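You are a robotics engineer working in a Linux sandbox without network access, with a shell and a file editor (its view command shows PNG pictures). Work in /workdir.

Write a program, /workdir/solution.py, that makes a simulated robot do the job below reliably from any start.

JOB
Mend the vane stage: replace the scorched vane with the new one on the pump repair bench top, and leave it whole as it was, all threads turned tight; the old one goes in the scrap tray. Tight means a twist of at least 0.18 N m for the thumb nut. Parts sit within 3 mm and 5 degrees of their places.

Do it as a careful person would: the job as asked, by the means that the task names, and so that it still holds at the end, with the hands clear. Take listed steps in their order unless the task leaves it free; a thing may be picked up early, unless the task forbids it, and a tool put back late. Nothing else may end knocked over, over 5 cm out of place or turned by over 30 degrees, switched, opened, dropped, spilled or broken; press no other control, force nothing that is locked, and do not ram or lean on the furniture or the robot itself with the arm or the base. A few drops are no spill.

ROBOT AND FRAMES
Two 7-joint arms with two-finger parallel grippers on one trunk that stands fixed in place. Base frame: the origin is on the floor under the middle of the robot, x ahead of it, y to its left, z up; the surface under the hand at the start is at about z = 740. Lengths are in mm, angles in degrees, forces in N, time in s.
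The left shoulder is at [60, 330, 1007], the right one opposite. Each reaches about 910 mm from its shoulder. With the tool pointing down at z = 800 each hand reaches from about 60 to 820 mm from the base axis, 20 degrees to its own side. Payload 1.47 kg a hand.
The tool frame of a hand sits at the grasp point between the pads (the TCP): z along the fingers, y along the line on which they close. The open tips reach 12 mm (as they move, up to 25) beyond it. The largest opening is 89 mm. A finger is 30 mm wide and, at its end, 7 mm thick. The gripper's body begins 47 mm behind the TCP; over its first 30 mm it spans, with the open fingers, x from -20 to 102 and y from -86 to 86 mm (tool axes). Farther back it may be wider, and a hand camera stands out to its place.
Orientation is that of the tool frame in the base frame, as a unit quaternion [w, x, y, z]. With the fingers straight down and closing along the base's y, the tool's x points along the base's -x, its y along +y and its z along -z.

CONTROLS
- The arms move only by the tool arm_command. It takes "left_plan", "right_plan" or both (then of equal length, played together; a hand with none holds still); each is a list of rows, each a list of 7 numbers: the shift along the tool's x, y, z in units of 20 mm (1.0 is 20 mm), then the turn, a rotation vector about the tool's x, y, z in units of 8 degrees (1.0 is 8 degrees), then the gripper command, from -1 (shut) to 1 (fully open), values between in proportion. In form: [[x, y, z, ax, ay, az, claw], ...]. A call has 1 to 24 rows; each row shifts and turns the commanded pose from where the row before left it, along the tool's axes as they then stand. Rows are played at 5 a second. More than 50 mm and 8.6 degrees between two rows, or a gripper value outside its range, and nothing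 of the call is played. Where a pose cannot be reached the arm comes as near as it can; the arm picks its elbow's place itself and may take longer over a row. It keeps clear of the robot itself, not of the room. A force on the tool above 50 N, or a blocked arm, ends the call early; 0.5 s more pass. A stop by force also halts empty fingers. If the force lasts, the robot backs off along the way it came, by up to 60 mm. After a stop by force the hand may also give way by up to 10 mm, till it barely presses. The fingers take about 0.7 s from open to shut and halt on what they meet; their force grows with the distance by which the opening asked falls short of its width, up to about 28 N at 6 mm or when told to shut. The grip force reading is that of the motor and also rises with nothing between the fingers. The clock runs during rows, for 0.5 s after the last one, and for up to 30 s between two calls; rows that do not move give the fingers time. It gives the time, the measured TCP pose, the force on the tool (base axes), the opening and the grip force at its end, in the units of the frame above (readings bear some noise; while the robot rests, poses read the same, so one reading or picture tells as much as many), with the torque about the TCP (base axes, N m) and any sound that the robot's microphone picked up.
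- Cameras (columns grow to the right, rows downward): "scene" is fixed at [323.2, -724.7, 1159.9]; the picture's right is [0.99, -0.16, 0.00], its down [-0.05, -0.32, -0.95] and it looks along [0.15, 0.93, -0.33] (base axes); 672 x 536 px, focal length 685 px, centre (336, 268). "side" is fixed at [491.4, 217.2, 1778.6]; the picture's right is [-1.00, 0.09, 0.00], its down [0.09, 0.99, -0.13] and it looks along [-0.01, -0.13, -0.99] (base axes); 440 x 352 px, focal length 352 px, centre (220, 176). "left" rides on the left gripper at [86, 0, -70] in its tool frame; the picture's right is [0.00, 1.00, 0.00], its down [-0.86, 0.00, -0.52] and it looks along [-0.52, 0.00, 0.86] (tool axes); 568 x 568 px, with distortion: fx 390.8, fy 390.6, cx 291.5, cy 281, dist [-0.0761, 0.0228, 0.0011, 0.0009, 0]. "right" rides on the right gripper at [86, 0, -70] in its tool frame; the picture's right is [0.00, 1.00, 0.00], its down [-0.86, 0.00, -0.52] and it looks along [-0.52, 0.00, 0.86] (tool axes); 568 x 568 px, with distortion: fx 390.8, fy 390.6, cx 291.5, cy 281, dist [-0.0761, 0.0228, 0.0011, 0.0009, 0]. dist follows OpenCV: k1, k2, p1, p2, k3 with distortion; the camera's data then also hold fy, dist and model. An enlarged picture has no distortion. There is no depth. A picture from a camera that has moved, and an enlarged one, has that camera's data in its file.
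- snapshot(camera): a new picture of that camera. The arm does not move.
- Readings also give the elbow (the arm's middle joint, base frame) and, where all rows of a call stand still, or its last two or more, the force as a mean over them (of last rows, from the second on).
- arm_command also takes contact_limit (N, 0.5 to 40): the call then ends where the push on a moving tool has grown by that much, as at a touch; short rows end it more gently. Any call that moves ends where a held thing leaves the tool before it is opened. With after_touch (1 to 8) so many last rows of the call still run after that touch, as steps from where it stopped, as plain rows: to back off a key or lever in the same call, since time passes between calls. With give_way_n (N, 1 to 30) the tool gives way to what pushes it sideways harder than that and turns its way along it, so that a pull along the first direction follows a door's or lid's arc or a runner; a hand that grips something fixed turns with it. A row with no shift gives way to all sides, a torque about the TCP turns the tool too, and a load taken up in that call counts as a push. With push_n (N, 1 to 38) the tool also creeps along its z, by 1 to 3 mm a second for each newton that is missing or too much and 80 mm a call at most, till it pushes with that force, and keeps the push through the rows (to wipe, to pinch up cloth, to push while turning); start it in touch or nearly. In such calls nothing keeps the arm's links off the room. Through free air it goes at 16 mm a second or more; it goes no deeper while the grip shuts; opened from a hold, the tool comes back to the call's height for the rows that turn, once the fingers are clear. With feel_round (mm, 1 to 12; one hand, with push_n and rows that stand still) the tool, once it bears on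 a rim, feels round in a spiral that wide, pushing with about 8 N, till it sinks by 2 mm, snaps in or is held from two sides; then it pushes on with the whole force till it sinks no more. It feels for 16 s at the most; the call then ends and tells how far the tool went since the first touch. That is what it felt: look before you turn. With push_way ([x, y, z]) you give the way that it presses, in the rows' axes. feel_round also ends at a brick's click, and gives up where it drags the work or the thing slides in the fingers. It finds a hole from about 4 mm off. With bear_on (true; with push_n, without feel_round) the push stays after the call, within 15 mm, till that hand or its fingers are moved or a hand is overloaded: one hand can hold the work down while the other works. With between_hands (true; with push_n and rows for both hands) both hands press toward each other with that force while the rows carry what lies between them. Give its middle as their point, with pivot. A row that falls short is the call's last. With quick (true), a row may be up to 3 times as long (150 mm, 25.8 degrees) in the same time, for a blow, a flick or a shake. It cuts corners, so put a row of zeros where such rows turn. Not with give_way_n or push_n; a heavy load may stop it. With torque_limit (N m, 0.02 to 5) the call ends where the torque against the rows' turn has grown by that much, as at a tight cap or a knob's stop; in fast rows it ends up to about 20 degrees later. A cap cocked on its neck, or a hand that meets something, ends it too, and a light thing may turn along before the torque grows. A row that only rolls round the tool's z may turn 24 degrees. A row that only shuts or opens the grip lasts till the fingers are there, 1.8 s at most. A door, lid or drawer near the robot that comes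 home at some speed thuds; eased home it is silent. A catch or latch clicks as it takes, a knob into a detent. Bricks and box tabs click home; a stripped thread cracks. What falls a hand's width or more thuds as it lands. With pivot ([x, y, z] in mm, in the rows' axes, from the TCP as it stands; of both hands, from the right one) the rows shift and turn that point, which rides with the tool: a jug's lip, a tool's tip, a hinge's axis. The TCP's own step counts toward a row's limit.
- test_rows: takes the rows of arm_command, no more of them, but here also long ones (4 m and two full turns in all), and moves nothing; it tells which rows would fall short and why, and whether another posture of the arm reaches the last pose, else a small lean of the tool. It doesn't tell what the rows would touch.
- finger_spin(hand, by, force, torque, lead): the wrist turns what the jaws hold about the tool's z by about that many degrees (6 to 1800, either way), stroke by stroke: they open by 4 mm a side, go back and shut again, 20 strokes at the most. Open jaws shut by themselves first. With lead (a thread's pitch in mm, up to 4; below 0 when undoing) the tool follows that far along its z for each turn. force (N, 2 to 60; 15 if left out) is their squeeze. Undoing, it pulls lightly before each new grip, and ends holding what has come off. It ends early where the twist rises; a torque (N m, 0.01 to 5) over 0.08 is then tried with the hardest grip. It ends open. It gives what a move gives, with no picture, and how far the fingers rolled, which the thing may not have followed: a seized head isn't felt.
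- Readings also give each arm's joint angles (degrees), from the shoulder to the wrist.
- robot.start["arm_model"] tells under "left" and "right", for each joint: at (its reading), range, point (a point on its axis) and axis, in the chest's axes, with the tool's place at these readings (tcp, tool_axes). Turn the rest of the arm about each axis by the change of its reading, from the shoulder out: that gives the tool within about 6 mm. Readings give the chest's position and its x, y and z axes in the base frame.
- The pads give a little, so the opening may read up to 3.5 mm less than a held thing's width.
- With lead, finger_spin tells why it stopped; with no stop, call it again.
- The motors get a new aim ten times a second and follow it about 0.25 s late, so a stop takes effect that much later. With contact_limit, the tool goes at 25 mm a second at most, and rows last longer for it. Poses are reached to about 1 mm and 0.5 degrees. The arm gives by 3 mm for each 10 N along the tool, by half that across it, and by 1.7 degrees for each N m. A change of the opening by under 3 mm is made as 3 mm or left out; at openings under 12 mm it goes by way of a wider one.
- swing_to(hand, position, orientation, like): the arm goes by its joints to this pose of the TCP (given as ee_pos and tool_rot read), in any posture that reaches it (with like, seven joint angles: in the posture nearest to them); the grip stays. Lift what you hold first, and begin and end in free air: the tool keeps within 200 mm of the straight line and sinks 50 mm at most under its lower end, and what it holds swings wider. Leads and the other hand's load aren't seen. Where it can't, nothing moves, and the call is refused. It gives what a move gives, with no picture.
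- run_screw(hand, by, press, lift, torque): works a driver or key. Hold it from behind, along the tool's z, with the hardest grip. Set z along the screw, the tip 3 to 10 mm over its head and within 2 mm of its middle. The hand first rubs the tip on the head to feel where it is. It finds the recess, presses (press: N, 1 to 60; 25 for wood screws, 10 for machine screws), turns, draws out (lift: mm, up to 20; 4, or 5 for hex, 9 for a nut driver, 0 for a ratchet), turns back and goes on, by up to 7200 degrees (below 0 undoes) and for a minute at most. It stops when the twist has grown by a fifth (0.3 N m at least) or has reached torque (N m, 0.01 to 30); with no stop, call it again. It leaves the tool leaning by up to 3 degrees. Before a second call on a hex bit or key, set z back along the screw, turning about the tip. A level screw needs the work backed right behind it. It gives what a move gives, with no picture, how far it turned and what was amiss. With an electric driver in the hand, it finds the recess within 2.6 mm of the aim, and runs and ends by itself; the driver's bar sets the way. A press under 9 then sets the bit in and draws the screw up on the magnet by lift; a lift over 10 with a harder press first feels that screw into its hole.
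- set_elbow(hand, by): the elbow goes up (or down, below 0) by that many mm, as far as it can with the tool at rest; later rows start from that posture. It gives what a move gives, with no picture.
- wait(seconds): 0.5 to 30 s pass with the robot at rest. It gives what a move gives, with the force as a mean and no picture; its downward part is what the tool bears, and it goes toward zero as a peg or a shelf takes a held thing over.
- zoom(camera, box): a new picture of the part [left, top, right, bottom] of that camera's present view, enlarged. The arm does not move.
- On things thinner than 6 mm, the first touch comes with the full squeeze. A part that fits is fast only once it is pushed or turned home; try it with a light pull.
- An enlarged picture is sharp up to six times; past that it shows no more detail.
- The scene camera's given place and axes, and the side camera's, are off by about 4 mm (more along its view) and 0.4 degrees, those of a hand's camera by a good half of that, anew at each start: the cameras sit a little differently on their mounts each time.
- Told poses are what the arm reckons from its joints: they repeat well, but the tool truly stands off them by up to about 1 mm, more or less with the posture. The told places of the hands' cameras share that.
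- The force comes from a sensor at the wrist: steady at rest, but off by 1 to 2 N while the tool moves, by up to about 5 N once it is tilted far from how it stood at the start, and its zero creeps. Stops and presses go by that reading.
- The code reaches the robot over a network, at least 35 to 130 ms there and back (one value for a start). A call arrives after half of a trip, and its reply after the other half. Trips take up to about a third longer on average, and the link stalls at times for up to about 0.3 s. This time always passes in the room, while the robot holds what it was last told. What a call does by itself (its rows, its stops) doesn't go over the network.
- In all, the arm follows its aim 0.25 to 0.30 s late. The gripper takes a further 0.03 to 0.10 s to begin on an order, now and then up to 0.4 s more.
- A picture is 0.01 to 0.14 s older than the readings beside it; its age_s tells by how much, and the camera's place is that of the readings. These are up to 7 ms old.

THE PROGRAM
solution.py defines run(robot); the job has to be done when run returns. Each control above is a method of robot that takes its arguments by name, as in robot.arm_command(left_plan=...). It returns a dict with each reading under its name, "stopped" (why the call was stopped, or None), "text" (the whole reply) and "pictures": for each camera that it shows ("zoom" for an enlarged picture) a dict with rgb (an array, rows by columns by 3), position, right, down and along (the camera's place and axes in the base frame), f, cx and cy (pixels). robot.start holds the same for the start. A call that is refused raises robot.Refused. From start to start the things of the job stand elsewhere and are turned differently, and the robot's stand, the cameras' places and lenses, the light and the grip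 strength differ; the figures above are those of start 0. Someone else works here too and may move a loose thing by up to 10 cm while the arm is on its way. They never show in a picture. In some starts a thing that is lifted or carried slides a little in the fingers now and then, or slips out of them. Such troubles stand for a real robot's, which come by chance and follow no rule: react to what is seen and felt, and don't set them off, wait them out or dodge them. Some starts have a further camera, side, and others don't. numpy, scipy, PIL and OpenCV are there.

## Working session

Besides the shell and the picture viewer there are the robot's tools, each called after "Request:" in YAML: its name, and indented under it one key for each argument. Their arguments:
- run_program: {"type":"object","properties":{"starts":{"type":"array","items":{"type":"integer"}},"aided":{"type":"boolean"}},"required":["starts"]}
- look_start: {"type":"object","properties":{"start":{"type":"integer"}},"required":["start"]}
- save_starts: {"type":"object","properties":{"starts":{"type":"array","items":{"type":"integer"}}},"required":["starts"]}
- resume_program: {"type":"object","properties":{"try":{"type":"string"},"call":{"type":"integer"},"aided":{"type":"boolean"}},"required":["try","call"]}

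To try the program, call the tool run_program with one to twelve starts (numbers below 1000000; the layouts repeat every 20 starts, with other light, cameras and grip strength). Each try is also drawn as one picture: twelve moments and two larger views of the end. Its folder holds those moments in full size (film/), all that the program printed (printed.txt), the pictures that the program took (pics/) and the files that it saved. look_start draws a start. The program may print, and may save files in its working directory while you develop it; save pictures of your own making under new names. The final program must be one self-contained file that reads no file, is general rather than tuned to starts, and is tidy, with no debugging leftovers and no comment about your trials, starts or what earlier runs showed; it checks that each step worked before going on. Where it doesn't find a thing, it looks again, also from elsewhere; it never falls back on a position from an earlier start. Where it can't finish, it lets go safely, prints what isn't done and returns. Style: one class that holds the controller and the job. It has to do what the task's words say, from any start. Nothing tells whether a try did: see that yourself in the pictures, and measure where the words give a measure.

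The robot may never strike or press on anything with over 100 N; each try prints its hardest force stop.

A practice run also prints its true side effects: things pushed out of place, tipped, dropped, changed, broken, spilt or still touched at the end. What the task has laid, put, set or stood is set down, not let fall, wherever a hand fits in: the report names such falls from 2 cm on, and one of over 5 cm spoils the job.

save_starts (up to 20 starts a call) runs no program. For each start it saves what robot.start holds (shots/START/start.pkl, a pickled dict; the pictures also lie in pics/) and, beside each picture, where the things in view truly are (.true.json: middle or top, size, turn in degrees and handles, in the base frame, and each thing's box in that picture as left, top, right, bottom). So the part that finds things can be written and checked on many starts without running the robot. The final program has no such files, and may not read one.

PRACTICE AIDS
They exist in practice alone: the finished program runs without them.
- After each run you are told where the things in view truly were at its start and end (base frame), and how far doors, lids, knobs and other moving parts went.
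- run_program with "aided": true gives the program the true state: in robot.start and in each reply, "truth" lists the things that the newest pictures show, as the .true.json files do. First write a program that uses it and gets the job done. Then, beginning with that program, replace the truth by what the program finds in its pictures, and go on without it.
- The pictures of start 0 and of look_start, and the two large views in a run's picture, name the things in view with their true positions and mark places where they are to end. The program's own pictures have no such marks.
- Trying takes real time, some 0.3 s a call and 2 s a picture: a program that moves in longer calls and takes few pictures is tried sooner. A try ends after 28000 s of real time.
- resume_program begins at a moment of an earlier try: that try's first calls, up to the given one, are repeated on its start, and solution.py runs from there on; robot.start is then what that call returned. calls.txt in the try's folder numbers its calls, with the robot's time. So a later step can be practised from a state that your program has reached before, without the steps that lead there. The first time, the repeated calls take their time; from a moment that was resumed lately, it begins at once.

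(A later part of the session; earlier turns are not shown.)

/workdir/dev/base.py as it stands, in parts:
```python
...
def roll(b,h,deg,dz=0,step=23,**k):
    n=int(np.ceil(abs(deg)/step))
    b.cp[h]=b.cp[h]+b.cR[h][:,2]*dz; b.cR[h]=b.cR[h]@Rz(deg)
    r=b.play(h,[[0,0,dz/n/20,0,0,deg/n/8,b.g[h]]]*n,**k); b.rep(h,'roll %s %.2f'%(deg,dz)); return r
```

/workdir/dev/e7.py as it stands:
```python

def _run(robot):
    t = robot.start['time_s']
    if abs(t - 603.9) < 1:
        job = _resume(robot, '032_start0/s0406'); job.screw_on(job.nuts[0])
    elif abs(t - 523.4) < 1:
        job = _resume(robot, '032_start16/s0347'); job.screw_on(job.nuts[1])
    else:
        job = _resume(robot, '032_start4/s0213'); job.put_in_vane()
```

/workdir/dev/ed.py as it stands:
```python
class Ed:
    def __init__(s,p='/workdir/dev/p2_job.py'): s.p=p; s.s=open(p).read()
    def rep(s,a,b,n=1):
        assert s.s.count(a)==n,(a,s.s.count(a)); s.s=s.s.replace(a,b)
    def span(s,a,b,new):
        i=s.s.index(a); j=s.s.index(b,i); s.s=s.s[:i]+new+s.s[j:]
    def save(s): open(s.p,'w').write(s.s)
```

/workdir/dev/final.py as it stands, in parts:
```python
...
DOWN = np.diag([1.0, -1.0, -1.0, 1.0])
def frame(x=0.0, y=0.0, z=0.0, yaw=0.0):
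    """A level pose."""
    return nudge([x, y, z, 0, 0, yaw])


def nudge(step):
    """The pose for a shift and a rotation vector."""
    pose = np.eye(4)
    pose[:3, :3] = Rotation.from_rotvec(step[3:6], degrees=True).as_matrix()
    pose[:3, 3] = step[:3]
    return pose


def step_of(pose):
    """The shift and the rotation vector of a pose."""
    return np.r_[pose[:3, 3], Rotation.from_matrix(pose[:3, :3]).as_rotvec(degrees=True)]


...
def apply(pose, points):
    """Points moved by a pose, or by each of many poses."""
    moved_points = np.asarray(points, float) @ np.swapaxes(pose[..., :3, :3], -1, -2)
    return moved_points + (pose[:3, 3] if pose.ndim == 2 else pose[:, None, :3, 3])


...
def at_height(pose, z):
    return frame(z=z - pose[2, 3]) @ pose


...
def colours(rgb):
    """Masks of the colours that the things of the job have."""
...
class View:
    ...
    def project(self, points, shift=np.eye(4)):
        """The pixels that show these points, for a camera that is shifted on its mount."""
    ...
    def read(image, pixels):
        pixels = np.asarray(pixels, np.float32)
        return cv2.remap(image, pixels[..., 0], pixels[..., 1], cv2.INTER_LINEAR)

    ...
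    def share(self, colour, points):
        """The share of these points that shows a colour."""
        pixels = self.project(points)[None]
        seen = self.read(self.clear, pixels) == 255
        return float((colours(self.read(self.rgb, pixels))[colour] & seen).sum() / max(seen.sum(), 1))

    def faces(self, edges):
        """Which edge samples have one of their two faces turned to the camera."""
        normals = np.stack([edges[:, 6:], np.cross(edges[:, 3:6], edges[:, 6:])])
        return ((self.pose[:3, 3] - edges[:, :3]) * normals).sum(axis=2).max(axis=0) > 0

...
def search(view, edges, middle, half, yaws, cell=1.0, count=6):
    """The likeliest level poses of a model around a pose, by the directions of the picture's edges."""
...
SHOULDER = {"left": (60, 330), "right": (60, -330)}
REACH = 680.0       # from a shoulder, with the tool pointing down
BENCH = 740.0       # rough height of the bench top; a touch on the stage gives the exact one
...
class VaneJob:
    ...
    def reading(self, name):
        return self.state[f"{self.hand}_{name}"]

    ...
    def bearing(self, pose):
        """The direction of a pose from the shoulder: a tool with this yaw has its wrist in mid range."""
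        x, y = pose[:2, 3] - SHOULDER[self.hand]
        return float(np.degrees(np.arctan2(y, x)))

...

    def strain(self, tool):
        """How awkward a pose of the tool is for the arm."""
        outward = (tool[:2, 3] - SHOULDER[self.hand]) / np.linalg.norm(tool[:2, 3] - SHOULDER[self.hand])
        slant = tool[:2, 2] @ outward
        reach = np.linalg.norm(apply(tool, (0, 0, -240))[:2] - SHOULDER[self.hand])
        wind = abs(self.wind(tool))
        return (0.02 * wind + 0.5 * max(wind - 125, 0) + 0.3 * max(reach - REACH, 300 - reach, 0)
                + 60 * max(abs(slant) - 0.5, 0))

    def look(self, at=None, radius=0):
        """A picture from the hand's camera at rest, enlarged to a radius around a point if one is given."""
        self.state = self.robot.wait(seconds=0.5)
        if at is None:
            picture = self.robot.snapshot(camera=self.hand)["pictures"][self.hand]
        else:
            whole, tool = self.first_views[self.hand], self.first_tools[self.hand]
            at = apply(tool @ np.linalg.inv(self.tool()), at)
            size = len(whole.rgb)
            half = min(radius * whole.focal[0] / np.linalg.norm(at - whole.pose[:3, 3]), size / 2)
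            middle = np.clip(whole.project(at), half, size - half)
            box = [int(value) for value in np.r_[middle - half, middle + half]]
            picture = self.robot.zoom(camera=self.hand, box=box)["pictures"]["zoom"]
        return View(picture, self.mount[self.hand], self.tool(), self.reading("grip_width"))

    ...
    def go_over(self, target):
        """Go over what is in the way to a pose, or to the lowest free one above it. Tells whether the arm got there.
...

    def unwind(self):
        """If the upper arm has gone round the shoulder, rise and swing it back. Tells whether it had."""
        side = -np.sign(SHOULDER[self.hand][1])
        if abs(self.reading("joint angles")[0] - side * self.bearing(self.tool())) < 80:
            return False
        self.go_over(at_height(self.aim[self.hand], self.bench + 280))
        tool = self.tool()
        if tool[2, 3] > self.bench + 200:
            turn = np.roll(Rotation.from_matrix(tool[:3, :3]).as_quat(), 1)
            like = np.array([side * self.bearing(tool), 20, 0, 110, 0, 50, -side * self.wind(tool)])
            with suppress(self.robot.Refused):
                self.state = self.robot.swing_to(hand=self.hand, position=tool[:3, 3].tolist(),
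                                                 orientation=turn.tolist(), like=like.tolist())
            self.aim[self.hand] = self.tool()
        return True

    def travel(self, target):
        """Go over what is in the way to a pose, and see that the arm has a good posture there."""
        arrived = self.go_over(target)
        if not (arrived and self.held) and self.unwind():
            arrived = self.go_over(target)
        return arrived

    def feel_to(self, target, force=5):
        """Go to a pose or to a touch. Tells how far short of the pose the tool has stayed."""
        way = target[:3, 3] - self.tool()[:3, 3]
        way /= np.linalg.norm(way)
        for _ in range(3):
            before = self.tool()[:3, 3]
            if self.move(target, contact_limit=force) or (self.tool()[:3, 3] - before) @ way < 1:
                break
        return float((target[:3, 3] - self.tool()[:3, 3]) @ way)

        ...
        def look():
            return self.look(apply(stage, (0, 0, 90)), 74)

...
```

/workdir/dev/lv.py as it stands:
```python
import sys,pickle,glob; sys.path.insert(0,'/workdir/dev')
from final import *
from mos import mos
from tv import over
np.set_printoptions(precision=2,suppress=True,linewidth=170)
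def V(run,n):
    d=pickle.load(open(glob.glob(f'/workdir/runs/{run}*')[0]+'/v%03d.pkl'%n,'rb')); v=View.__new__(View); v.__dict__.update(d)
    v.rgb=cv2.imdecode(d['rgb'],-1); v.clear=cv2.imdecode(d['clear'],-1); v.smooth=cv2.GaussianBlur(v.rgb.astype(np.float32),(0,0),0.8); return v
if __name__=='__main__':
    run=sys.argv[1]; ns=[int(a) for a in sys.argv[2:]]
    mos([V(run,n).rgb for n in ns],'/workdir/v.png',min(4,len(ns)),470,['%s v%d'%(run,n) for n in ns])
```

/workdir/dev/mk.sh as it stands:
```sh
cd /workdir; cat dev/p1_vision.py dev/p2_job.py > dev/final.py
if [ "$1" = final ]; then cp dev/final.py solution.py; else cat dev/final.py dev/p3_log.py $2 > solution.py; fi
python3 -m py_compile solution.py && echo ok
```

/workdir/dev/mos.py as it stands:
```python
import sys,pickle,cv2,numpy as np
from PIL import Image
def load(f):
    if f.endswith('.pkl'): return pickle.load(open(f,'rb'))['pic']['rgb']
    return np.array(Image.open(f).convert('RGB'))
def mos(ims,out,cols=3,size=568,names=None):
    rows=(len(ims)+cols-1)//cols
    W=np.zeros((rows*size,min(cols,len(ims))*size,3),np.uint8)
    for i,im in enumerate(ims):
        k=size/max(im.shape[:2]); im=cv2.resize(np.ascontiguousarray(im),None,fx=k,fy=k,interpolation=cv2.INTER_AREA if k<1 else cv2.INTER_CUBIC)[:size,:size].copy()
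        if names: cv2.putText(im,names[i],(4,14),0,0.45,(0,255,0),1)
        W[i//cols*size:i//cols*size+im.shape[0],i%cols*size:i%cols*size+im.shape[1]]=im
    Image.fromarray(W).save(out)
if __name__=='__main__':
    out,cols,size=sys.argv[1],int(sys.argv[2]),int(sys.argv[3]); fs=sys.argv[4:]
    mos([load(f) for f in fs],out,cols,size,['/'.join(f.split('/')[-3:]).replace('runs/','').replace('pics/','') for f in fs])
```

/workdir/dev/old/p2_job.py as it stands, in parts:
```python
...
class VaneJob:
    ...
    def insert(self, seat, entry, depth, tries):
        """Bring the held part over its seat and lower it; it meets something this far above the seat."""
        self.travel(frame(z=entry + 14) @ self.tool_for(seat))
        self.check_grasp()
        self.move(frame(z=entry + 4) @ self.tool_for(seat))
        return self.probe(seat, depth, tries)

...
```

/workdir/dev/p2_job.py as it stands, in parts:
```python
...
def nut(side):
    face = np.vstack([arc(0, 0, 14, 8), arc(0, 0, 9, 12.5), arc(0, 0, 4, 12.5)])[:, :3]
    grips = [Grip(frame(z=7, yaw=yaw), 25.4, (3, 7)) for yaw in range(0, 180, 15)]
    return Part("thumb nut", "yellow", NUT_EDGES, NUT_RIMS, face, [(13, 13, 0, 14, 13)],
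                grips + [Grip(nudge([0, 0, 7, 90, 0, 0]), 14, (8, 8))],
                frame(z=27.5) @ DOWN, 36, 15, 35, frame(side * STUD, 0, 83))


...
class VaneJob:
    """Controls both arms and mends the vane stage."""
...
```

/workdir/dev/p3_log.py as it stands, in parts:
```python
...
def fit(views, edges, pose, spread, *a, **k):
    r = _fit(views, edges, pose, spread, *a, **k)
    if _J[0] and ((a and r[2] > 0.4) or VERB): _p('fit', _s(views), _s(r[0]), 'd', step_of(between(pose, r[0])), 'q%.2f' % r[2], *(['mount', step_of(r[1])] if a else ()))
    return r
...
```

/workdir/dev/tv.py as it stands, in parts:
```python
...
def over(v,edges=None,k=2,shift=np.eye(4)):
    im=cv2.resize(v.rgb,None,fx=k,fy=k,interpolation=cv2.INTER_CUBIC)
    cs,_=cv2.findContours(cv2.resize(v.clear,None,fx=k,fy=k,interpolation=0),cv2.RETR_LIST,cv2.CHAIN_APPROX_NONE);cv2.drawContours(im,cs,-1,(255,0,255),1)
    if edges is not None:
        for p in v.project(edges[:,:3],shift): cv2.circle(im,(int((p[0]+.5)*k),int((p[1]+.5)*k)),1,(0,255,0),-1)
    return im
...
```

Request:
resume_program:
  try: "032_start0"
  call: 406
  aided: true

```text
start 0: the program ran to its end; ended at 823 s after 180 calls; force stops 0; side effects: none; picture: runs/034_start0/film.png
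truly, at the start (base frame, mm): vane middle [506.0, -200.0, 758.0], turned -90.0 degrees; stator ring middle [446.0, 50.0, 801.0], turned -90.0 degrees; end cover middle [446.0, 50.0, 828.0], turned -90.0 degrees; thumb nut middle [446.0, 100.0, 830.0], turned -90.0 degrees; thumb nut middle [446.0, 0.0, 830.0], turned -90.0 degrees; scrap top [547.0, 359.0, 744.0], turned -123.0 degrees; vane stage leaflet middle [719.0, 28.0, 873.0], turned -77.0 degrees; scrap tray middle [547.0, 359.0, 752.0], turned -123.0 degrees
truly, at the end (base frame, mm): vane middle [446.0, 29.0, 800.0], turned -90.0 degrees; stator ring middle [446.0, 51.0, 801.0], turned -90.0 degrees; end cover middle [447.0, 51.0, 828.0], turned -90.0 degrees; thumb nut middle [416.0, 201.0, 747.0], turned 129.0 degrees; thumb nut middle [446.0, 0.0, 833.0], turned -93.0 degrees; scrap top [547.0, 359.0, 744.0], turned -123.0 degrees; vane stage leaflet middle [719.0, 28.0, 873.0], turned -77.0 degrees; scrap tray middle [547.0, 359.0, 752.0], turned -123.0 degrees; ring binder middle [736.0, 590.0, 899.0], turned -90.0 degrees
 773.6  ! run_down Lost 
 823.1 ! screw_on Unfinished a thumb nut is not tight
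end t 823.1 real 95
```

Request:
resume_program:
  try: "032_start16"
  call: 347
  aided: true

```text
start 16: the program ran to its end; ended at 660 s after 180 calls; force stops 0; side effects: none; picture: runs/035_start16/film.png
truly, at the start (base frame, mm): vane middle [656.0, -250.0, 758.0], turned -90.0 degrees; stator ring middle [596.0, 0.0, 801.0], turned -90.0 degrees; end cover middle [596.0, 0.0, 828.0], turned -90.0 degrees; thumb nut middle [596.0, 50.0, 830.0], turned -90.0 degrees; thumb nut middle [596.0, -50.0, 830.0], turned -90.0 degrees; scrap top [628.0, 274.0, 744.0], turned -103.0 degrees; scrap tray middle [628.0, 274.0, 752.0], turned -103.0 degrees
truly, at the end (base frame, mm): stator ring middle [596.0, 1.0, 801.0], turned -90.0 degrees; end cover middle [596.0, 0.0, 828.0], turned -90.0 degrees; thumb nut middle [537.0, 151.0, 747.0], turned 129.0 degrees; thumb nut middle [596.0, -50.0, 830.0], turned 66.0 degrees; scorched vane middle [622.0, 267.0, 758.0], turned -90.0 degrees; scrap top [628.0, 274.0, 744.0], turned -103.0 degrees; scrap tray middle [628.0, 274.0, 752.0], turned -103.0 degrees; vane stage leaflet middle [881.0, 15.0, 873.0], turned -97.0 degrees
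 660.3 ! screw_on Unfinished a thumb nut is not tight
end t 660.3 real 55
```

Request:
resume_program:
  try: "032_start4"
  call: 213
  aided: true

```text
start 4: the program ran to its end; ended at 380 s after 32 calls; force stops 0; side effects: none; picture: runs/036_start4/film.png
truly, at the start (base frame, mm): vane middle [606.0, -350.0, 758.0], turned -90.0 degrees; stator ring middle [546.0, -100.0, 801.0], turned -90.0 degrees; end cover middle [546.0, -100.0, 828.0], turned -90.0 degrees; thumb nut middle [546.0, -50.0, 830.0], turned -90.0 degrees; thumb nut middle [546.0, -150.0, 830.0], turned -90.0 degrees; scrap top [573.0, 181.0, 744.0], turned -108.0 degrees; scrap tray middle [573.0, 181.0, 752.0], turned -108.0 degrees
truly, at the end (base frame, mm): vane middle [546.0, -121.0, 800.0], turned -90.0 degrees; vane middle [546.0, -79.0, 800.0], turned -90.0 degrees; stator ring middle [501.0, -264.0, 755.0], turned -150.0 degrees; end cover middle [396.0, -54.0, 752.0], turned -128.0 degrees; thumb nut middle [517.0, 51.0, 747.0], turned 111.0 degrees; thumb nut middle [428.0, -143.0, 747.0], turned 91.0 degrees; scorched vane middle [567.0, 182.0, 758.0], turned -90.0 degrees; scrap top [573.0, 181.0, 744.0], turned -108.0 degrees; vane stage leaflet middle [795.0, -146.0, 873.0], turned -79.0 degrees; scrap tray middle [573.0, 181.0, 752.0], turned -108.0 degrees

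end t 379.9 real 14
```

```bash
cd /workdir; for d in $(ls -d runs/* | tail -3); do echo == $d; cut -c1-150 $d/log.txt | grep -v "fit (\|  lift =" | head -62; done
```

```text
== runs/034_start0
 604.0 > screw_on right thumb nut
 607.4  part_in v1 thumb nut <420.6 -143.3 740.0 y0.0> 15 = <420.3 -143.2 740.2 y0.0>
 612.9  feel_to <420.3 -143.2 767.7 y90.0> = -0.39 at <420.7 -142.5 767.3 y90.1 t-0.2,0.3> F [0.5, 0.1, 0.3] w 36.0
 616.5  close_on thumb nut <420.3 -143.2 740.2 y90.0> grip25 = True at <420.3 -142.7 767.6 y90.2 t-0.0,0.3> F [0.4, -0.1, 0.2] w 26.0
 617.6   feel_to <420.3 -143.2 781.7 y90.0> 14 = 0.08 at <420.3 -143.1 781.6 y90.2 t-0.2,0.3> F [0.3, 0.2, -0.7] w 26.0
 617.6  > onto_studs right <447.1 0.5 829.0 y103.1>
 621.2   TRUE thumb nut [  0.1  -0.4 -20.2] 17.0 180 [850.0, 864.0]
 625.0   feel_to <445.7 0.6 853.1 y103.2> 6 = 0.29 at <445.5 1.2 853.4 y103.1 t-0.1,0.6> F [0.2, 0.0, -0.5] w 26.0
 625.0  onto_studs = True
 625.0  > take_back right thumb nut
 626.0    feel_to <445.7 0.6 861.1 y103.2> 6 = -0.12 at <445.7 1.3 861.3 y103.1 t-0.1,0.6> F [0.0, 0.0, -0.8] w 26.0
 626.0   > park right
 632.7    feel_to <400.7 -99.4 763.1 y103.2> = 4.37 at <400.1 -99.0 767.5 y103.1 t-0.1,0.6> F [0.0, -0.5, 0.8] w 25.6
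 632.7    > release right <401.6 -99.0 740.0 y102.9>
 637.7   part_in v3 thumb nut <401.6 -99.0 740.0 y102.9> 15 = <401.5 -99.1 740.0 y0.0>
 637.7   > flip right thumb nut
 647.9    feel_to <366.8 -79.0 781.7 y-30.0 t43.0,-24.8> = -0.34 at <367.5 -78.9 781.3 y-29.4 t43.1,-24.6> F [0.4, 0.9, 0.9] w 35.6
 651.4    feel_to <390.8 -92.9 765.7 y-30.0 t43.0,-24.8> = -0.51 at <391.6 -92.8 765.7 y-29.3 t43.1,-24.7> F [-0.5, 1.0, 0.7] w 35.6
 658.1    feel_to <416.7 -107.8 766.7 y-30.0 t-18.6,10.7> = 2.32 at <417.1 -108.2 769.0 y-30.0 t-18.5,10.6> F [0.0, -0.1, 0.4] w 25.6
 671.0    feel_to <414.8 -106.7 763.7 y-30.0 t-12.8,7.4> = 6.36 at <414.4 -106.4 770.0 y-29.6 t-12.9,7.3> F [0.5, 0.2, -0.6] w 26.0
 677.8  nut_rise thumb nut = None
 680.7  part_in v5 thumb nut <401.5 -99.1 740.0 y0.0> 15 = None
 680.7  > recover right thumb nut
 680.7   > seek right thumb nut
 695.8    TRAVEL SHORT <377.5 -92.2 970.0 y164.1> at <403.4 -75.1 968.8 y82.1> J [-12.4, 62.4, 98.8, 96.2, 118.2, -94.8, -175.0]
 696.9    likely_points (v6,v7,v8,v9) thumb nut [401.51 -99.05 740.03] = ([401.51 -99.05 746.  ])
 700.0    TRAVEL SHORT <403.4 -75.1 998.8 y82.1> at <401.4 -75.4 977.8 y82.1 t0.4,0.5> J [-12.6, 61.7, 99.7, 95.8, 118.8, -95.2, -175.0]
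 701.7    TRAVEL SHORT <377.5 -92.2 905.0 y164.1> at <399.8 -75.1 976.5 y82.7 t0.4,0.5> J [-12.8, 61.8, 99.8, 96.4, 118.8, -95.0, -175.2]
 713.3    pose_in (v10,v11,v12,v13) thumb nut [401.51 -99.05 746.  ] = <402.3 -98.2 740.0 y-42.3>
 719.2  nut_rise thumb nut = None
 722.2  part_in v15 thumb nut <402.3 -98.2 740.0 y-42.3> 15 = <402.0 -98.4 740.2 y0.0>
 727.9  feel_to <402.0 -98.4 767.7 y-60.0> = -0.11 at <402.2 -98.4 767.6 y-59.7 t0.3,-0.0> F [-0.1, 0.3, 0.4] w 36.0
 729.8  close_on thumb nut <402.0 -98.4 740.2 y-60.0> grip25 = True at <402.3 -98.3 768.0 y-59.7 t0.4,0.0> F [0.1, 0.3, 0.3] w 25.6
 731.0   feel_to <402.0 -98.4 781.7 y-60.0> 14 = 0.31 at <402.4 -98.6 781.4 y-59.7 t0.4,0.0> F [0.6, 0.1, -0.6] w 25.6
 731.0  > onto_studs right <447.1 0.5 829.0 y-53.6>
 734.3   TRUE thumb nut [  0.1   0.6 -20.6] 103.0 0 [849.0, 863.0]
 738.7   feel_to <446.0 0.1 853.8 y-53.3 t0.5,0.0> 6 = 3.03 at <445.9 -0.2 856.8 y-53.2 t0.7,0.1> F [0.6, 0.7, 0.5] w 25.6
 738.7  onto_studs = True
 773.6  ! run_down Lost 
 775.7   TRAVEL SHORT <447.1 0.5 900.5 y-78.5> at <446.2 -2.7 876.7 y80.3 t1.6,0.1> J [3.9, 77.0, 93.1, 79.9, 100.8, -95.1, -175.6]
 777.8  nut_rise thumb nut = 3.37
 778.8  TRAVEL SHORT <447.1 0.5 903.9 y159.5> at <445.5 -2.7 876.7 y80.4 t1.7,0.5> J [3.3, 77.0, 93.4, 80.9, 100.8, -94.6, -175.2]
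 780.7   TRAVEL SHORT <447.1 0.5 900.5 y80.5> at <443.8 -2.4 880.2 y80.4 t1.7,0.5> J [3.3, 76.6, 93.6, 81.0, 101.1, -94.9, -175.0]
 782.8  nut_rise thumb nut = 3.46
 783.8  TRAVEL SHORT <447.1 0.5 904.0 y159.5> at <443.9 -2.5 880.3 y80.4 t1.7,0.5> J [3.3, 76.6, 93.6, 81.0, 101.1, -94.9, -175.0]
 785.6   TRAVEL SHORT <447.1 0.5 900.5 y80.4> at <442.9 -2.4 883.8 y80.4 t1.6,0.6> J [3.3, 76.3, 93.8, 81.1, 101.4, -95.1, -174.8]
 787.8  nut_rise thumb nut = 3.29
 788.8  TRAVEL SHORT <447.1 0.5 903.8 y159.5> at <443.0 -2.5 883.9 y80.8 t1.6,0.6> J [3.3, 76.3, 93.8, 81.1, 101.4, -95.1, -175.3]
 790.6   TRAVEL SHORT <447.1 0.5 900.5 y80.8> at <441.7 -2.5 886.0 y80.8 t1.6,0.6> J [3.3, 76.1, 94.0, 81.2, 101.6, -95.2, -175.2]
 792.8  nut_rise thumb nut = 3.58
 793.8  TRAVEL SHORT <447.1 0.5 904.1 y159.5> at <440.8 -2.5 886.1 y80.8 t1.6,0.6> J [3.2, 76.1, 94.0, 81.5, 101.7, -95.2, -175.0]
 795.8   TRAVEL SHORT <447.1 0.5 900.5 y80.6> at <440.8 -2.5 888.9 y80.8 t1.6,0.6> J [3.3, 75.9, 94.1, 81.3, 101.9, -95.4, -175.1]
 798.0  nut_rise thumb nut = 3.26
 798.9  TRAVEL SHORT <447.1 0.5 903.8 y159.5> at <439.8 -2.3 888.6 y80.8 t1.6,0.6> J [3.2, 75.8, 94.1, 81.6, 101.9, -95.3, -174.9]
 800.8   TRAVEL SHORT <447.1 0.5 900.5 y80.5> at <439.9 -2.6 890.7 y81.0 t1.6,0.6> J [3.3, 75.7, 94.2, 81.4, 102.0, -95.5, -175.2]
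 802.9  nut_rise thumb nut = 3.59
 803.9  TRAVEL SHORT <447.1 0.5 904.1 y159.5> at <438.7 -2.2 889.7 y81.0 t1.6,0.6> J [3.2, 75.7, 94.2, 81.8, 102.0, -95.4, -174.9]
 805.8   TRAVEL SHORT <447.1 0.5 900.5 y80.6> at <438.8 -2.3 891.8 y81.0 t1.6,0.6> J [3.3, 75.5, 94.3, 81.6, 102.2, -95.5, -175.0]
 807.9  nut_rise thumb nut = 3.47
 808.9  TRAVEL SHORT <447.1 0.5 904.0 y159.5> at <438.8 -2.3 891.7 y81.0 t1.6,0.6> J [3.3, 75.5, 94.3, 81.6, 102.2, -95.5, -175.0]
 810.8   TRAVEL SHORT <447.1 0.5 900.5 y80.6> at <438.8 -2.5 892.7 y81.0 t1.6,0.6> J [3.3, 75.5, 94.3, 81.5, 102.2, -95.6, -175.1]
 812.9  nut_rise thumb nut = 3.58
== runs/035_start16
 523.4 > screw_on right thumb nut
 526.0  UNWIND [175.4, -76.1, -90.4, 74.1, -76.6, 93.4, 40.8] -> [175.4, -75.4, -90.1, 73.7, -76.0, 94.1, 40.5] <562.6 63.2 877.1 y29.1>
 526.7  TRAVEL SHORT <536.7 152.5 817.8 y30.0> at <562.5 63.6 877.4 y29.1> J [175.5, -75.3, -90.1, 73.6, -76.0, 94.1, 40.5]
 527.8  part_in v1 thumb nut <536.7 152.5 740.3 y0.0> 15 = <536.7 152.2 740.4 y0.0>
 529.5  UNWIND [175.7, -75.4, -90.2, 73.5, -76.1, 94.0, 40.6] -> [175.2, -72.0, -93.1, 73.8, -72.1, 91.7, 40.3] <563.6 62.7 885.9 y28.6 t0.4,0.3>
 530.3  TRAVEL SHORT <536.7 152.2 817.9 y30.0> at <562.7 63.6 885.1 y28.6 t0.3,0.3> J [175.2, -73.5, -91.2, 73.8, -74.0, 93.0, 40.7]
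 532.8   UNWIND [175.2, -73.4, -91.2, 73.4, -73.9, 93.2, 40.3] -> [175.5, -70.7, -93.6, 72.6, -70.7, 92.0, 39.8] <566.7 61.0 895.0 y28.1 t0.3,0.3>
 533.5   TRAVEL SHORT <595.9 51.5 900.6 y26.0> at <569.3 59.5 896.4 y28.1 t0.4,0.4> J [175.4, -71.8, -92.0, 72.1, -72.3, 93.1, 39.7]
 535.5  nut_rise thumb nut = None
 537.4  UNWIND [175.3, -71.9, -92.1, 72.4, -72.3, 92.9, 39.9] -> [175.4, -69.9, -93.6, 71.8, -69.7, 92.1, 39.6] <569.8 59.0 902.9 y27.5 t0.3,0.8>
 538.1  TRAVEL SHORT <536.7 152.2 817.9 y30.0> at <569.0 59.5 901.7 y27.5 t0.3,0.9> J [175.3, -71.4, -91.8, 72.0, -71.6, 93.1, 40.1]
 539.2  part_in v3 thumb nut <536.7 152.2 740.4 y0.0> 15 = <537.0 152.3 740.4 y0.0>
 540.9  UNWIND [175.5, -71.4, -92.0, 71.7, -71.6, 93.1, 40.0] -> [175.5, -70.9, -91.7, 71.5, -71.2, 93.6, 39.9] <569.1 59.3 906.7 y27.5 t0.3,0.9>
 541.7  TRAVEL SHORT <537.0 152.3 817.9 y30.0> at <569.6 60.3 905.5 y27.5 t0.3,0.9> J [175.7, -71.0, -91.8, 71.2, -71.3, 93.5, 39.8]
 544.2   UNWIND [175.4, -71.1, -91.9, 71.3, -71.4, 93.1, 40.1] -> [175.3, -70.6, -91.6, 71.0, -71.0, 93.6, 39.8] <572.4 57.5 911.5 y27.1 t0.3,1.0>
 544.9   TRAVEL SHORT <595.9 51.5 900.6 y25.5> at <574.3 56.4 910.1 y26.5 t0.3,1.1> J [175.3, -70.7, -91.8, 70.8, -71.1, 93.6, 40.1]
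 547.1  nut_rise thumb nut = None
 548.8  UNWIND [175.5, -70.7, -91.9, 70.7, -71.1, 93.5, 40.2] -> [175.5, -70.3, -91.6, 70.4, -70.8, 93.9, 40.0] <574.0 56.1 914.2 y26.5 t0.3,1.1>
 549.6  TRAVEL SHORT <537.0 152.3 817.9 y30.0> at <571.6 61.8 908.2 y26.5 t0.6,1.4> J [175.5, -73.8, -87.8, 71.1, -75.3, 95.5, 41.4]
 550.6  part_in v5 thumb nut <537.0 152.3 740.4 y0.0> 15 = <536.9 152.2 740.5 y0.0>
 552.4  UNWIND [175.4, -71.6, -91.0, 71.5, -72.3, 93.3, 41.1] -> [175.3, -69.7, -92.7, 71.6, -70.0, 92.2, 40.6] <571.0 61.2 912.3 y26.5 t0.8,1.5>
 553.1  TRAVEL SHORT <536.9 152.2 818.0 y30.0> at <570.6 62.8 911.6 y26.5 t0.9,1.6> J [175.5, -69.7, -92.8, 71.5, -70.1, 92.1, 40.7]
 555.6   UNWIND [175.3, -69.8, -92.9, 71.5, -70.1, 92.0, 40.9] -> [175.5, -69.3, -92.7, 70.8, -69.8, 92.5, 40.6] <573.7 60.0 916.7 y26.0 t0.8,1.5>
 556.4   TRAVEL SHORT <595.9 51.5 900.6 y24.3> at <575.6 59.0 915.3 y26.0 t0.8,1.5> J [175.5, -69.4, -92.8, 70.6, -69.8, 92.5, 40.3]
 558.8  nut_rise thumb nut = None
 560.5  UNWIND [175.4, -69.6, -92.9, 71.0, -69.9, 92.2, 40.5] -> [175.5, -69.1, -92.7, 70.3, -69.6, 92.7, 40.6] <575.7 58.5 919.0 y25.5 t0.9,1.6>
 561.2  TRAVEL SHORT <536.9 152.2 818.0 y30.0> at <574.3 59.3 916.9 y25.5 t1.0,1.5> J [175.4, -69.2, -92.8, 70.8, -69.6, 92.4, 41.0]
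 562.3  part_in v7 thumb nut <536.9 152.2 740.5 y0.0> 15 = <536.8 152.1 740.5 y0.0>
 564.0  UNWIND [175.7, -69.3, -92.9, 70.6, -69.7, 92.4, 41.0] -> [175.1, -68.9, -92.4, 71.0, -69.4, 92.3, 41.0] <574.6 59.2 922.0 y25.5 t1.0,2.1>
 564.8  TRAVEL SHORT <536.8 152.1 818.0 y30.0> at <574.5 60.7 920.2 y25.4 t1.1,2.0> J [175.3, -70.8, -90.2, 70.8, -72.0, 93.7, 41.6]
 567.6   UNWIND [175.3, -71.4, -89.6, 70.2, -72.7, 94.4, 41.7] -> [175.4, -70.9, -89.4, 69.8, -72.4, 94.8, 41.4] <577.5 57.1 925.1 y24.9 t1.1,1.9>
 568.3   TRAVEL SHORT <595.9 51.5 900.6 y23.6> at <580.1 55.8 922.6 y24.4 t1.0,2.0> J [175.3, -71.1, -89.6, 69.7, -72.5, 94.6, 41.6]
 570.3  nut_rise thumb nut = None
 572.0  UNWIND [175.2, -71.2, -89.6, 69.9, -72.5, 94.5, 41.8] -> [175.4, -69.3, -91.6, 69.7, -70.2, 93.4, 41.3] <579.0 56.2 925.4 y24.4 t1.1,1.9>
 572.8  TRAVEL SHORT <536.8 152.1 818.0 y30.0> at <578.3 56.9 924.4 y24.5 t1.0,1.9> J [175.3, -69.4, -91.6, 69.9, -70.2, 93.3, 41.5]
 573.8  part_in v9 thumb nut <536.8 152.1 740.5 y0.0> 15 = <536.9 152.2 740.6 y0.0>
 575.5  UNWIND [175.6, -70.8, -90.1, 69.7, -72.0, 94.2, 41.3] -> [175.6, -70.3, -89.9, 69.4, -71.7, 94.6, 41.2] <577.5 58.2 927.2 y24.9 t1.1,2.0>
 576.3  TRAVEL SHORT <536.9 152.2 818.1 y30.0> at <576.7 58.9 924.7 y24.9 t1.1,2.0> J [175.5, -70.5, -90.0, 69.8, -71.8, 94.4, 41.5]
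 578.8   UNWIND [175.5, -70.7, -90.2, 69.6, -71.9, 94.2, 41.6] -> [175.5, -70.1, -90.0, 69.2, -71.5, 94.7, 41.4] <579.7 55.8 929.2 y24.4 t1.1,2.0>
 579.6   TRAVEL SHORT <595.9 51.5 900.6 y23.4> at <582.0 54.5 926.6 y23.9 t1.1,2.0> J [175.5, -70.3, -90.2, 69.0, -71.6, 94.5, 41.6]
 581.6  nut_rise thumb nut = None
 583.3  UNWIND [175.6, -70.5, -90.4, 69.0, -71.7, 94.3, 41.7] -> [175.1, -70.0, -89.9, 69.3, -71.5, 94.3, 41.7] <581.3 55.2 930.4 y23.9 t1.3,2.4>
 584.0  TRAVEL SHORT <536.9 152.2 818.1 y30.0> at <580.8 55.8 928.4 y23.9 t1.3,2.4> J [175.1, -70.2, -90.0, 69.6, -71.5, 94.1, 41.9]
 585.1  part_in v11 thumb nut <536.9 152.2 740.6 y0.0> 15 = <536.7 152.2 740.6 y0.0>
 586.8  UNWIND [175.2, -70.3, -90.2, 69.6, -71.6, 93.9, 42.0] -> [175.5, -69.8, -90.1, 68.8, -71.3, 94.4, 42.1] <581.7 55.9 932.3 y23.3 t1.3,2.4>
 587.6  TRAVEL SHORT <536.7 152.2 818.1 y30.0> at <580.6 56.9 929.8 y23.4 t1.3,2.3> J [175.4, -70.0, -90.1, 69.3, -71.4, 94.1, 42.4]
 590.1   UNWIND [175.3, -70.2, -90.3, 69.1, -71.5, 94.0, 42.0] -> [175.3, -69.7, -90.1, 68.8, -71.2, 94.4, 41.8] <583.3 54.0 933.0 y23.4 t1.4,2.4>
 590.8   TRAVEL SHORT <595.9 51.5 900.6 y22.2> at <585.2 53.0 929.8 y22.9 t1.3,2.2> J [175.2, -69.9, -90.3, 68.8, -71.3, 94.2, 42.1]
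 592.8  nut_rise thumb nut = None
 594.5  UNWIND [175.3, -70.1, -90.5, 68.8, -71.4, 94.0, 42.3] -> [175.5, -69.6, -90.3, 68.3, -71.0, 94.5, 42.0] <585.0 53.1 933.5 y22.9 t1.3,2.4>
 595.3  TRAVEL SHORT <536.7 152.2 818.1 y30.0> at <584.5 54.5 931.8 y22.9 t1.3,2.2> J [175.6, -69.8, -90.4, 68.3, -71.2, 94.3, 42.1]
 596.3  part_in v13 thumb nut <536.7 152.2 740.6 y0.0> 15 = <537.0 152.2 740.5 y0.0>
 598.1  UNWIND [175.5, -69.9, -90.5, 68.8, -71.2, 94.0, 42.4] -> [175.2, -69.5, -90.2, 68.9, -71.0, 94.1, 42.6] <583.3 54.7 934.7 y22.6 t1.5,2.6>
 598.8  TRAVEL SHORT <537.0 152.2 818.0 y30.0> at <583.6 56.2 932.6 y22.6 t1.5,2.6> J [175.4, -69.6, -90.4, 68.8, -71.1, 93.9, 42.6]
 601.3   UNWIND [175.2, -69.9, -90.5, 69.0, -71.2, 93.6, 42.5] -> [175.1, -69.4, -90.3, 68.6, -70.8, 94.1, 42.8] <585.4 52.8 935.7 y22.1 t1.5,2.6>
 602.1   TRAVEL SHORT <595.9 51.5 900.6 y21.6> at <587.3 52.1 932.4 y22.1 t1.5,2.6> J [175.1, -70.8, -88.9, 68.5, -72.6, 94.9, 42.9]
 604.1  nut_rise thumb nut = None
 605.8  UNWIND [175.2, -70.9, -89.1, 68.7, -72.6, 94.7, 43.1] -> [175.2, -70.4, -88.9, 68.3, -72.4, 95.1, 42.8] <586.9 52.3 935.5 y22.1 t1.5,2.6>
 606.5  TRAVEL SHORT <537.0 152.2 818.0 y30.0> at <585.7 54.0 932.4 y22.1 t1.5,2.6> J [175.3, -70.6, -89.0, 68.6, -72.5, 94.8, 43.1]
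 607.6  part_in v15 thumb nut <537.0 152.2 740.5 y0.0> 15 = <536.8 152.2 740.6 y0.0>
 609.3  UNWIND [175.4, -70.8, -89.2, 68.6, -72.5, 94.6, 43.2] -> [175.4, -70.4, -89.0, 68.3, -72.3, 95.0, 43.0] <585.6 54.1 935.7 y22.1 t1.5,2.6>
 610.1  TRAVEL SHORT <536.8 152.2 818.1 y30.0> at <585.1 55.4 933.0 y22.1 t1.5,2.6> J [175.6, -70.5, -89.1, 68.3, -72.4, 94.8, 43.1]
== runs/036_start4
 339.2 > put_in_vane left
 352.0  find_slot new vane = <547.7 -121.4 786.0 y90.2>
 355.6  part_in v3 new vane <606.7 -349.8 744.0 y92.2> 15 = <607.7 -349.9 744.0 y90.2>
 362.2  feel_to <607.7 -358.3 795.3 y90.2 t-0.1,31.2> = 0.11 at <608.5 -357.6 795.4 y90.4 t0.1,31.2> F [0.5, 0.3, 0.1] w 20.0
 364.8  close_on new vane <607.7 -349.9 744.0 y90.2> grip6 = True at <607.8 -358.4 795.5 y90.4 t0.2,31.3> F [0.4, 0.5, -0.1] w 6.4
 367.1   feel_to <607.8 -380.8 829.9 y90.2 t-0.1,31.2> 14 = -0.07 at <607.3 -381.2 829.7 y90.4 t0.2,31.3> F [0.8, 0.7, -0.4] w 6.4
 367.1  > into_slot right <547.7 -121.4 786.0 y90.2>
 375.1   feel_to <546.3 -129.9 834.5 y90.2 t-0.1,31.3> 3 = 3.25 at <546.6 -130.0 837.8 y90.4 t0.2,31.3> F [0.1, 0.1, 0.1] w 5.9
 375.1   > release right <547.7 -121.4 786.0 y90.2>
 379.9  vane_at new vane <547.7 -121.4 786.0 y90.2> = <547.8 -121.2 786.0 y90.4>
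```

```bash
cd /workdir; python3 - <<'E'
import sys; sys.path.insert(0,'dev')
from lv import *
vs=[V('034_start0',n) for n in (3,5,15)]
mos([v.rgb for v in vs],'v.png',3,420,['v3','v5','v15'])
job=VaneJob.__new__(VaneJob); p=nut(-1)
for v in vs:
    print(step_of(v.tool), [ (t['centre'],t['tilt']) for t in v.truth if 'nut' in t['name']])
    for g in search(v,p.edges,frame(401.5,-99.1,740),15,[0])[:2]:
        pose,_,s=fit([v],p.edges,g,(3,3,.3,0,0,0)); print(pose[:3,3],round(s,2),v.share('yellow',apply(pose,p.face)))
E
```

```text
[402.2  -98.3  817.1  111.93 140.67   0.18] [([416.0, 201.0, 747.0], 0), ([400.0, -100.0, 747.0], 180)]
[401.51 -99.05 740.02] 0.96 0.8640776699029126
[400.56 -92.15 739.79] 0.36 0.46601941747572817
[401.   -98.9  817.9  178.13 -24.27   0.  ] [([416.0, 201.0, 747.0], 0), ([401.0, -99.0, 747.0], 0)]
[402.33 -98.47 740.07] 1.0 0.13592233009708737
[ 411.19 -100.21  739.95] 0.3 0.13592233009708737
[ 402.8   -99.3   817.6  -145.36  105.96   -0.54] [([416.0, 201.0, 747.0], 0), ([401.0, -99.0, 747.0], 0)]
[402.03 -98.37 740.21] 1.0 0.8058252427184466
[ 406.46 -106.49  739.98] 0.29 0.4174757281553398
```

View /workdir/v.png

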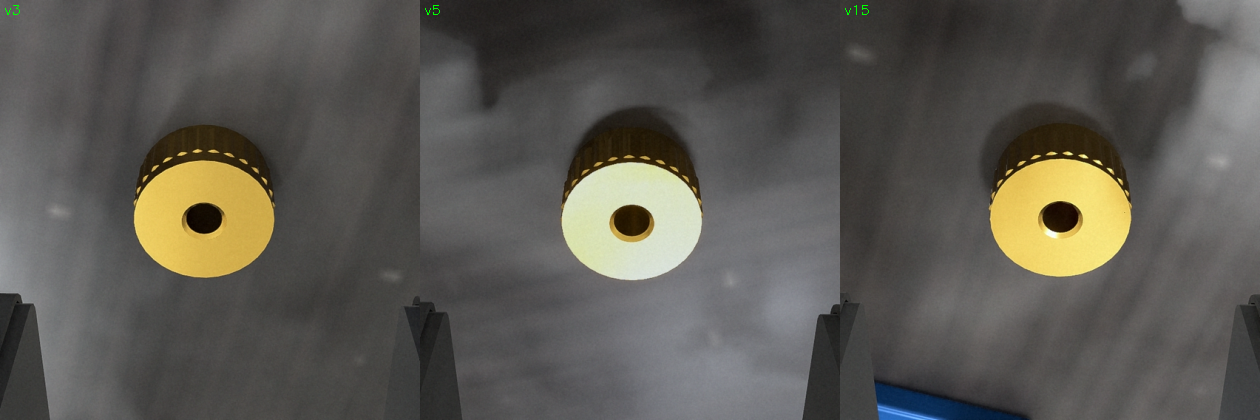

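```bash
cd /workdir; cat > /tmp/e.py <<'E'
import sys; sys.path.insert(0,'/workdir/dev')
from ed import Ed
e=Ed('/workdir/dev/p1_vision.py')
e.span('''        """The share of these points that shows a colour."""''','    def faces(self, edges):','''        """The share of these points that shows a colour, of those that are seen and not in a glare."""
        pixels = self.project(points)[None]
        rgb, seen = self.read(self.rgb, pixels), self.read(self.clear, pixels) == 255
        shown = colours(rgb)[colour] & seen
        return float(shown.sum() / max((shown | seen & (rgb.max(axis=-1) < 245)).sum(), 1))

''')
e.save()
e=Ed()
e.span('    def strain(self, tool):','    def look(self, at=None','''    def wrist_bend(self, tool):
        """How far the tool points below the line of the forearm, as a sine. At 0 the wrist flips over."""
        wrist = apply(tool, (0, 0, -247)) - (*SHOULDER[self.hand], SHOULDER_HEIGHT)
        outward = wrist[:2] / np.linalg.norm(wrist[:2])
        reach = np.linalg.norm(wrist[:2]) + 76 * tool[2, 2]
        span = np.hypot(reach, wrist[2])
        fold = np.arccos(np.clip((FOREARM ** 2 + span ** 2 - UPPER_ARM ** 2) / (2 * FOREARM * span), -1, 1))
        slope = np.arctan2(wrist[2], reach) - fold - np.radians(13)
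        return float(tool[:3, 2] @ np.r_[np.sin(slope) * outward, -np.cos(slope)])

    def strain(self, tool):
        """How awkward a pose of the tool is for the arm."""
        outward = (tool[:2, 3] - SHOULDER[self.hand]) / np.linalg.norm(tool[:2, 3] - SHOULDER[self.hand])
        slant = tool[:2, 2] @ outward
        reach = np.linalg.norm(apply(tool, (0, 0, -240))[:2] - SHOULDER[self.hand])
        wind = abs(self.wind(tool))
        return (0.02 * wind + 0.5 * max(wind - 125, 0) + 0.3 * max(reach - REACH, 300 - reach, 0)
                + 60 * max(abs(slant) - 0.5, 0) + 80 * max(0.3 - self.wrist_bend(tool), 0))

''')
e.rep('''REACH = 680.0 ''','''SHOULDER_HEIGHT, UPPER_ARM, FOREARM = 1007.0, 298.0, 351.0
REACH = 680.0 ''')
e.span('    def unwind(self):','    def feel_to(self','''    def unwind(self):
        """If the upper arm has gone round the shoulder or the wrist has flipped, rise and swing the arm back."""
        side, joints = -np.sign(SHOULDER[self.hand][1]), self.reading("joint angles")
        if abs(joints[0] - side * self.bearing(self.tool())) < 80 and joints[5] > 0:
            return False
        for x, y in ((0, 0), (-60, -60 * side), (-60, 60 * side)):
            if self.tool()[2, 3] < self.bench + 200:
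                self.go_over(frame(x, y) @ at_height(self.aim[self.hand], self.bench + 280))
        tool = self.tool()
        turn = np.roll(Rotation.from_matrix(tool[:3, :3]).as_quat(), 1)
        like = np.array([side * self.bearing(tool), 20, 0, 110, 0, 50, -side * self.wind(tool)])
        with suppress(self.robot.Refused):
            if tool[2, 3] > self.bench + 200:
                self.state = self.robot.swing_to(hand=self.hand, position=tool[:3, 3].tolist(),
                                                 orientation=turn.tolist(), like=like.tolist())
        self.aim[self.hand] = self.tool()
        return True

    def travel(self, target):
        """Go over what is in the way to a pose, and see that the arm has a good posture there."""
        if not self.held:
            self.unwind()
        arrived = self.go_over(target)
        if not (arrived and self.held) and self.unwind():
            arrived = self.go_over(target)
        return arrived

''')
e.save()
E
python3 /tmp/e.py; sh dev/mk.sh dev dev/e7.py; python3 - <<'E'
import sys; sys.path.insert(0,'/workdir/dev')
from final import *
j=VaneJob.__new__(VaneJob); j.hand='right'
def T(x,y,z,yaw,p): return frame(x,y,z,yaw)@DOWN@nudge([0,0,0,0,p,0])
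for a,J in [((446,0.7,850.7,50,0),(-1.2,47)),((545.8,100.3,849.7,50,0),(-12,62.4)),((416,-66.9,837.5,150,0),(-1.7,41)),((453.7,-12.2,892.5,90,33),(46.5,35.4)),((546.5,-130.4,872.7,90,33),(58.8,57.2)),((390.8,-92.9,765.7,-30,60),(0,0)),((416,-107,766,-30,-22),(0,0)),((280,-160,767,30,0),(0,0)),((506,-208,795,90,33),(0,0))]:
    t=T(*a); print(a, round(j.wrist_bend(t),2), round(np.sin(np.radians(J[1]))*np.cos(np.radians(J[0])),2), round(j.strain(t),1))
for yaw in range(0,360,30):
    m=frame(401,-99,747,yaw)@DOWN
    ts=[m@nudge([0,0,0,0,p,0])@frame(10,0,-22) for p in (60,-22)]
    print(yaw,[(round(j.wrist_bend(t),2),round(j.strain(t),1)) for t in ts])
E
```

```text
ok
(446, 0.7, 850.7, 50, 0) 0.73 0.73 0.2
(545.8, 100.3, 849.7, 50, 0) 0.88 0.87 0.2
(416, -66.9, 837.5, 150, 0) 0.65 0.66 2.3
(453.7, -12.2, 892.5, 90, 33) 0.41 0.4 1.0
(546.5, -130.4, 872.7, 90, 33) 0.53 0.44 1.4
(390.8, -92.9, 765.7, -30, 60) 0.17 0.0 11.5
(416, -107, 766, -30, -22) 0.65 0.0 1.2
(280, -160, 767, 30, 0) 0.36 0.0 6.7
(506, -208, 795, 90, 33) 0.41 0.0 1.5
0 [(-0.44, np.float64(84.7)), (0.78, 0.7)]
30 [(-0.97, np.float64(156.4)), (0.83, 0.1)]
60 [(-0.63, np.float64(111.3)), (0.8, 0.5)]
90 [(0.03, 23.1), (0.69, 1.1)]
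120 [(0.52, 1.8), (0.51, 1.7)]
150 [(0.81, 2.4), (0.27, 4.9)]
180 [(0.93, np.float64(27.5)), (0.03, 34.4)]
210 [(0.95, np.float64(50.9)), (-0.1, 60.7)]
240 [(0.94, np.float64(35.1)), (-0.02, 42.9)]
270 [(0.86, np.float64(3.2)), (0.2, 10.6)]
300 [(0.61, 1.9), (0.45, 1.8)]
330 [(0.18, 11.0), (0.65, 1.2)]
```

Request:
resume_program:
  try: "032_start0"
  call: 406
  aided: true

```text
start 0: the program ran to its end; ended at 778 s after 117 calls; force stops 0; side effects: none; picture: runs/037_start0/film.png
truly, at the start (base frame, mm): vane middle [506.0, -200.0, 758.0], turned -90.0 degrees; stator ring middle [446.0, 50.0, 801.0], turned -90.0 degrees; end cover middle [446.0, 50.0, 828.0], turned -90.0 degrees; thumb nut middle [446.0, 100.0, 830.0], turned -90.0 degrees; thumb nut middle [446.0, 0.0, 830.0], turned -90.0 degrees; scrap top [547.0, 359.0, 744.0], turned -123.0 degrees; vane stage leaflet middle [719.0, 28.0, 873.0], turned -77.0 degrees; scrap tray middle [547.0, 359.0, 752.0], turned -123.0 degrees
truly, at the end (base frame, mm): stator ring middle [446.0, 51.0, 801.0], turned -90.0 degrees; end cover middle [447.0, 50.0, 828.0], turned -90.0 degrees; thumb nut middle [416.0, 201.0, 747.0], turned 129.0 degrees; thumb nut middle [446.0, 0.0, 830.0], turned 7.0 degrees; scorched vane middle [542.0, 357.0, 758.0], turned -60.0 degrees; scrap top [547.0, 359.0, 744.0], turned -123.0 degrees; vane stage leaflet middle [719.0, 28.0, 873.0], turned -77.0 degrees; scrap tray middle [547.0, 359.0, 752.0], turned -123.0 degrees; ring binder middle [736.0, 590.0, 899.0], turned -90.0 degrees
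 688.1  ! onto_studs Lost 
end t 777.7 real 77
```

Request:
resume_program:
  try: "032_start16"
  call: 347
  aided: true

```text
start 16: the program ran to its end; ended at 633 s after 64 calls; force stops 0; side effects: none; picture: runs/038_start16/film.png
truly, at the start (base frame, mm): vane middle [656.0, -250.0, 758.0], turned -90.0 degrees; stator ring middle [596.0, 0.0, 801.0], turned -90.0 degrees; end cover middle [596.0, 0.0, 828.0], turned -90.0 degrees; thumb nut middle [596.0, 50.0, 830.0], turned -90.0 degrees; thumb nut middle [596.0, -50.0, 830.0], turned -90.0 degrees; scrap top [628.0, 274.0, 744.0], turned -103.0 degrees; scrap tray middle [628.0, 274.0, 752.0], turned -103.0 degrees
truly, at the end (base frame, mm): stator ring middle [596.0, 1.0, 801.0], turned -90.0 degrees; end cover middle [596.0, 0.0, 828.0], turned -90.0 degrees; thumb nut middle [596.0, 50.0, 830.0], turned 95.0 degrees; thumb nut middle [596.0, -50.0, 830.0], turned 66.0 degrees; scorched vane middle [622.0, 267.0, 758.0], turned -90.0 degrees; scrap top [628.0, 274.0, 744.0], turned -103.0 degrees; scrap tray middle [628.0, 274.0, 752.0], turned -103.0 degrees; vane stage leaflet middle [881.0, 15.0, 873.0], turned -97.0 degrees

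end t 632.9 real 50
```

```bash
cd /workdir; for d in $(ls -d runs/* | tail -2); do echo == $d; cut -c1-170 $d/log.txt | grep -v "fit (\|  lift =\|feel_to\|close_on" | head -30; done
```

```text
== runs/037_start0
 604.0 > screw_on right thumb nut
 607.4  part_in v1 thumb nut <420.6 -143.3 740.0 y0.0> 15 = <420.4 -143.0 740.0 y0.0>
 616.8  > onto_studs right <447.1 0.5 829.0 y103.0>
 620.4   TRUE thumb nut [  0.1  -1.  -20.7] 17.0 179 [849.0, 864.0]
 624.2  onto_studs = True
 624.2  > take_back right thumb nut
 625.1   > park right
 631.9    > release right <402.5 -99.1 740.0 y103.2>
 637.0   part_in v3 thumb nut <402.5 -99.1 740.0 y103.2> 15 = <402.6 -99.1 740.1 y0.0>
 637.0   > flip right thumb nut
 673.5  nut_rise thumb nut = None
 676.4  part_in v5 thumb nut <402.6 -99.1 740.1 y0.0> 15 = <404.5 -99.1 740.2 y0.0>
 684.1  > onto_studs right <447.1 0.5 829.0 y126.7>
 687.5   TRUE thumb nut [  0.1   0.6 -40.1] 35.0 0 [829.0, 843.0]
 687.5   # stopped in row 1 (right hand): the held thing left  F [0.2, -0.2, -0.2] w 0.0 [446.0, -0.7, 873.6] J [18.4, 14.4, 23.3, 116.4, -7.3, 50.6, -80.7]
 688.1  ! onto_studs Lost 
 692.7  nut_rise thumb nut = 6.04
 759.8   # stopped in row 6 (right hand): the torque grew by   F [-0.9, 2.9, -0.2] w 26.0 [445.7, 0.6, 849.6] J [15.4, 17.5, 26.6, 117.4, -10.7, 47.5, -63.4]
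 761.7  run_down thumb nut 6.04 = True
 761.7  > tighten right thumb nut
0.01 0.16 0.21 0.20 0.16 0.11 -0.01 0.19 0.27 0.33 0.37  773.3  tighten = True
 777.7  nut_rise thumb nut = -0.17
== runs/038_start16
 523.4 > screw_on right thumb nut
 528.4  UNWIND [160.3, -55.9, -105.5, 84.5, -54.2, 80.4, 28.9] -> [27.7, 26.8, 0.0, 72.3, -0.2, 80.8, -0.5] <596.5 -48.8 1020.6 y28.2>
 532.1  part_in v1 thumb nut <536.7 152.5 740.3 y0.0> 15 = <536.9 152.2 740.4 y0.0>
 541.7  > onto_studs right <595.9 51.5 829.1 y20.1>
 545.1   TRUE thumb nut [ -0.4   0.1 -20.2] 119.0 0 [848.0, 862.0]
 549.7  onto_studs = True
 613.4   # stopped in row 5 (right hand): the torque grew by   F [-0.7, -0.5, -0.2] w 25.9 [595.0, 51.5, 849.8] J [18.1, 46.7, 26.6, 72.7, -21.0, 65.3, -87.5]
 615.2  run_down thumb nut 6.00 = True
 615.2  > tighten right thumb nut
0.00 0.13 0.20 0.17 0.29 0.28 0.26 0.20 0.18 0.12 0.10 -0.01 0.21 0.36 0.41  628.6  tighten = True
 632.9  nut_rise thumb nut = -0.02
```

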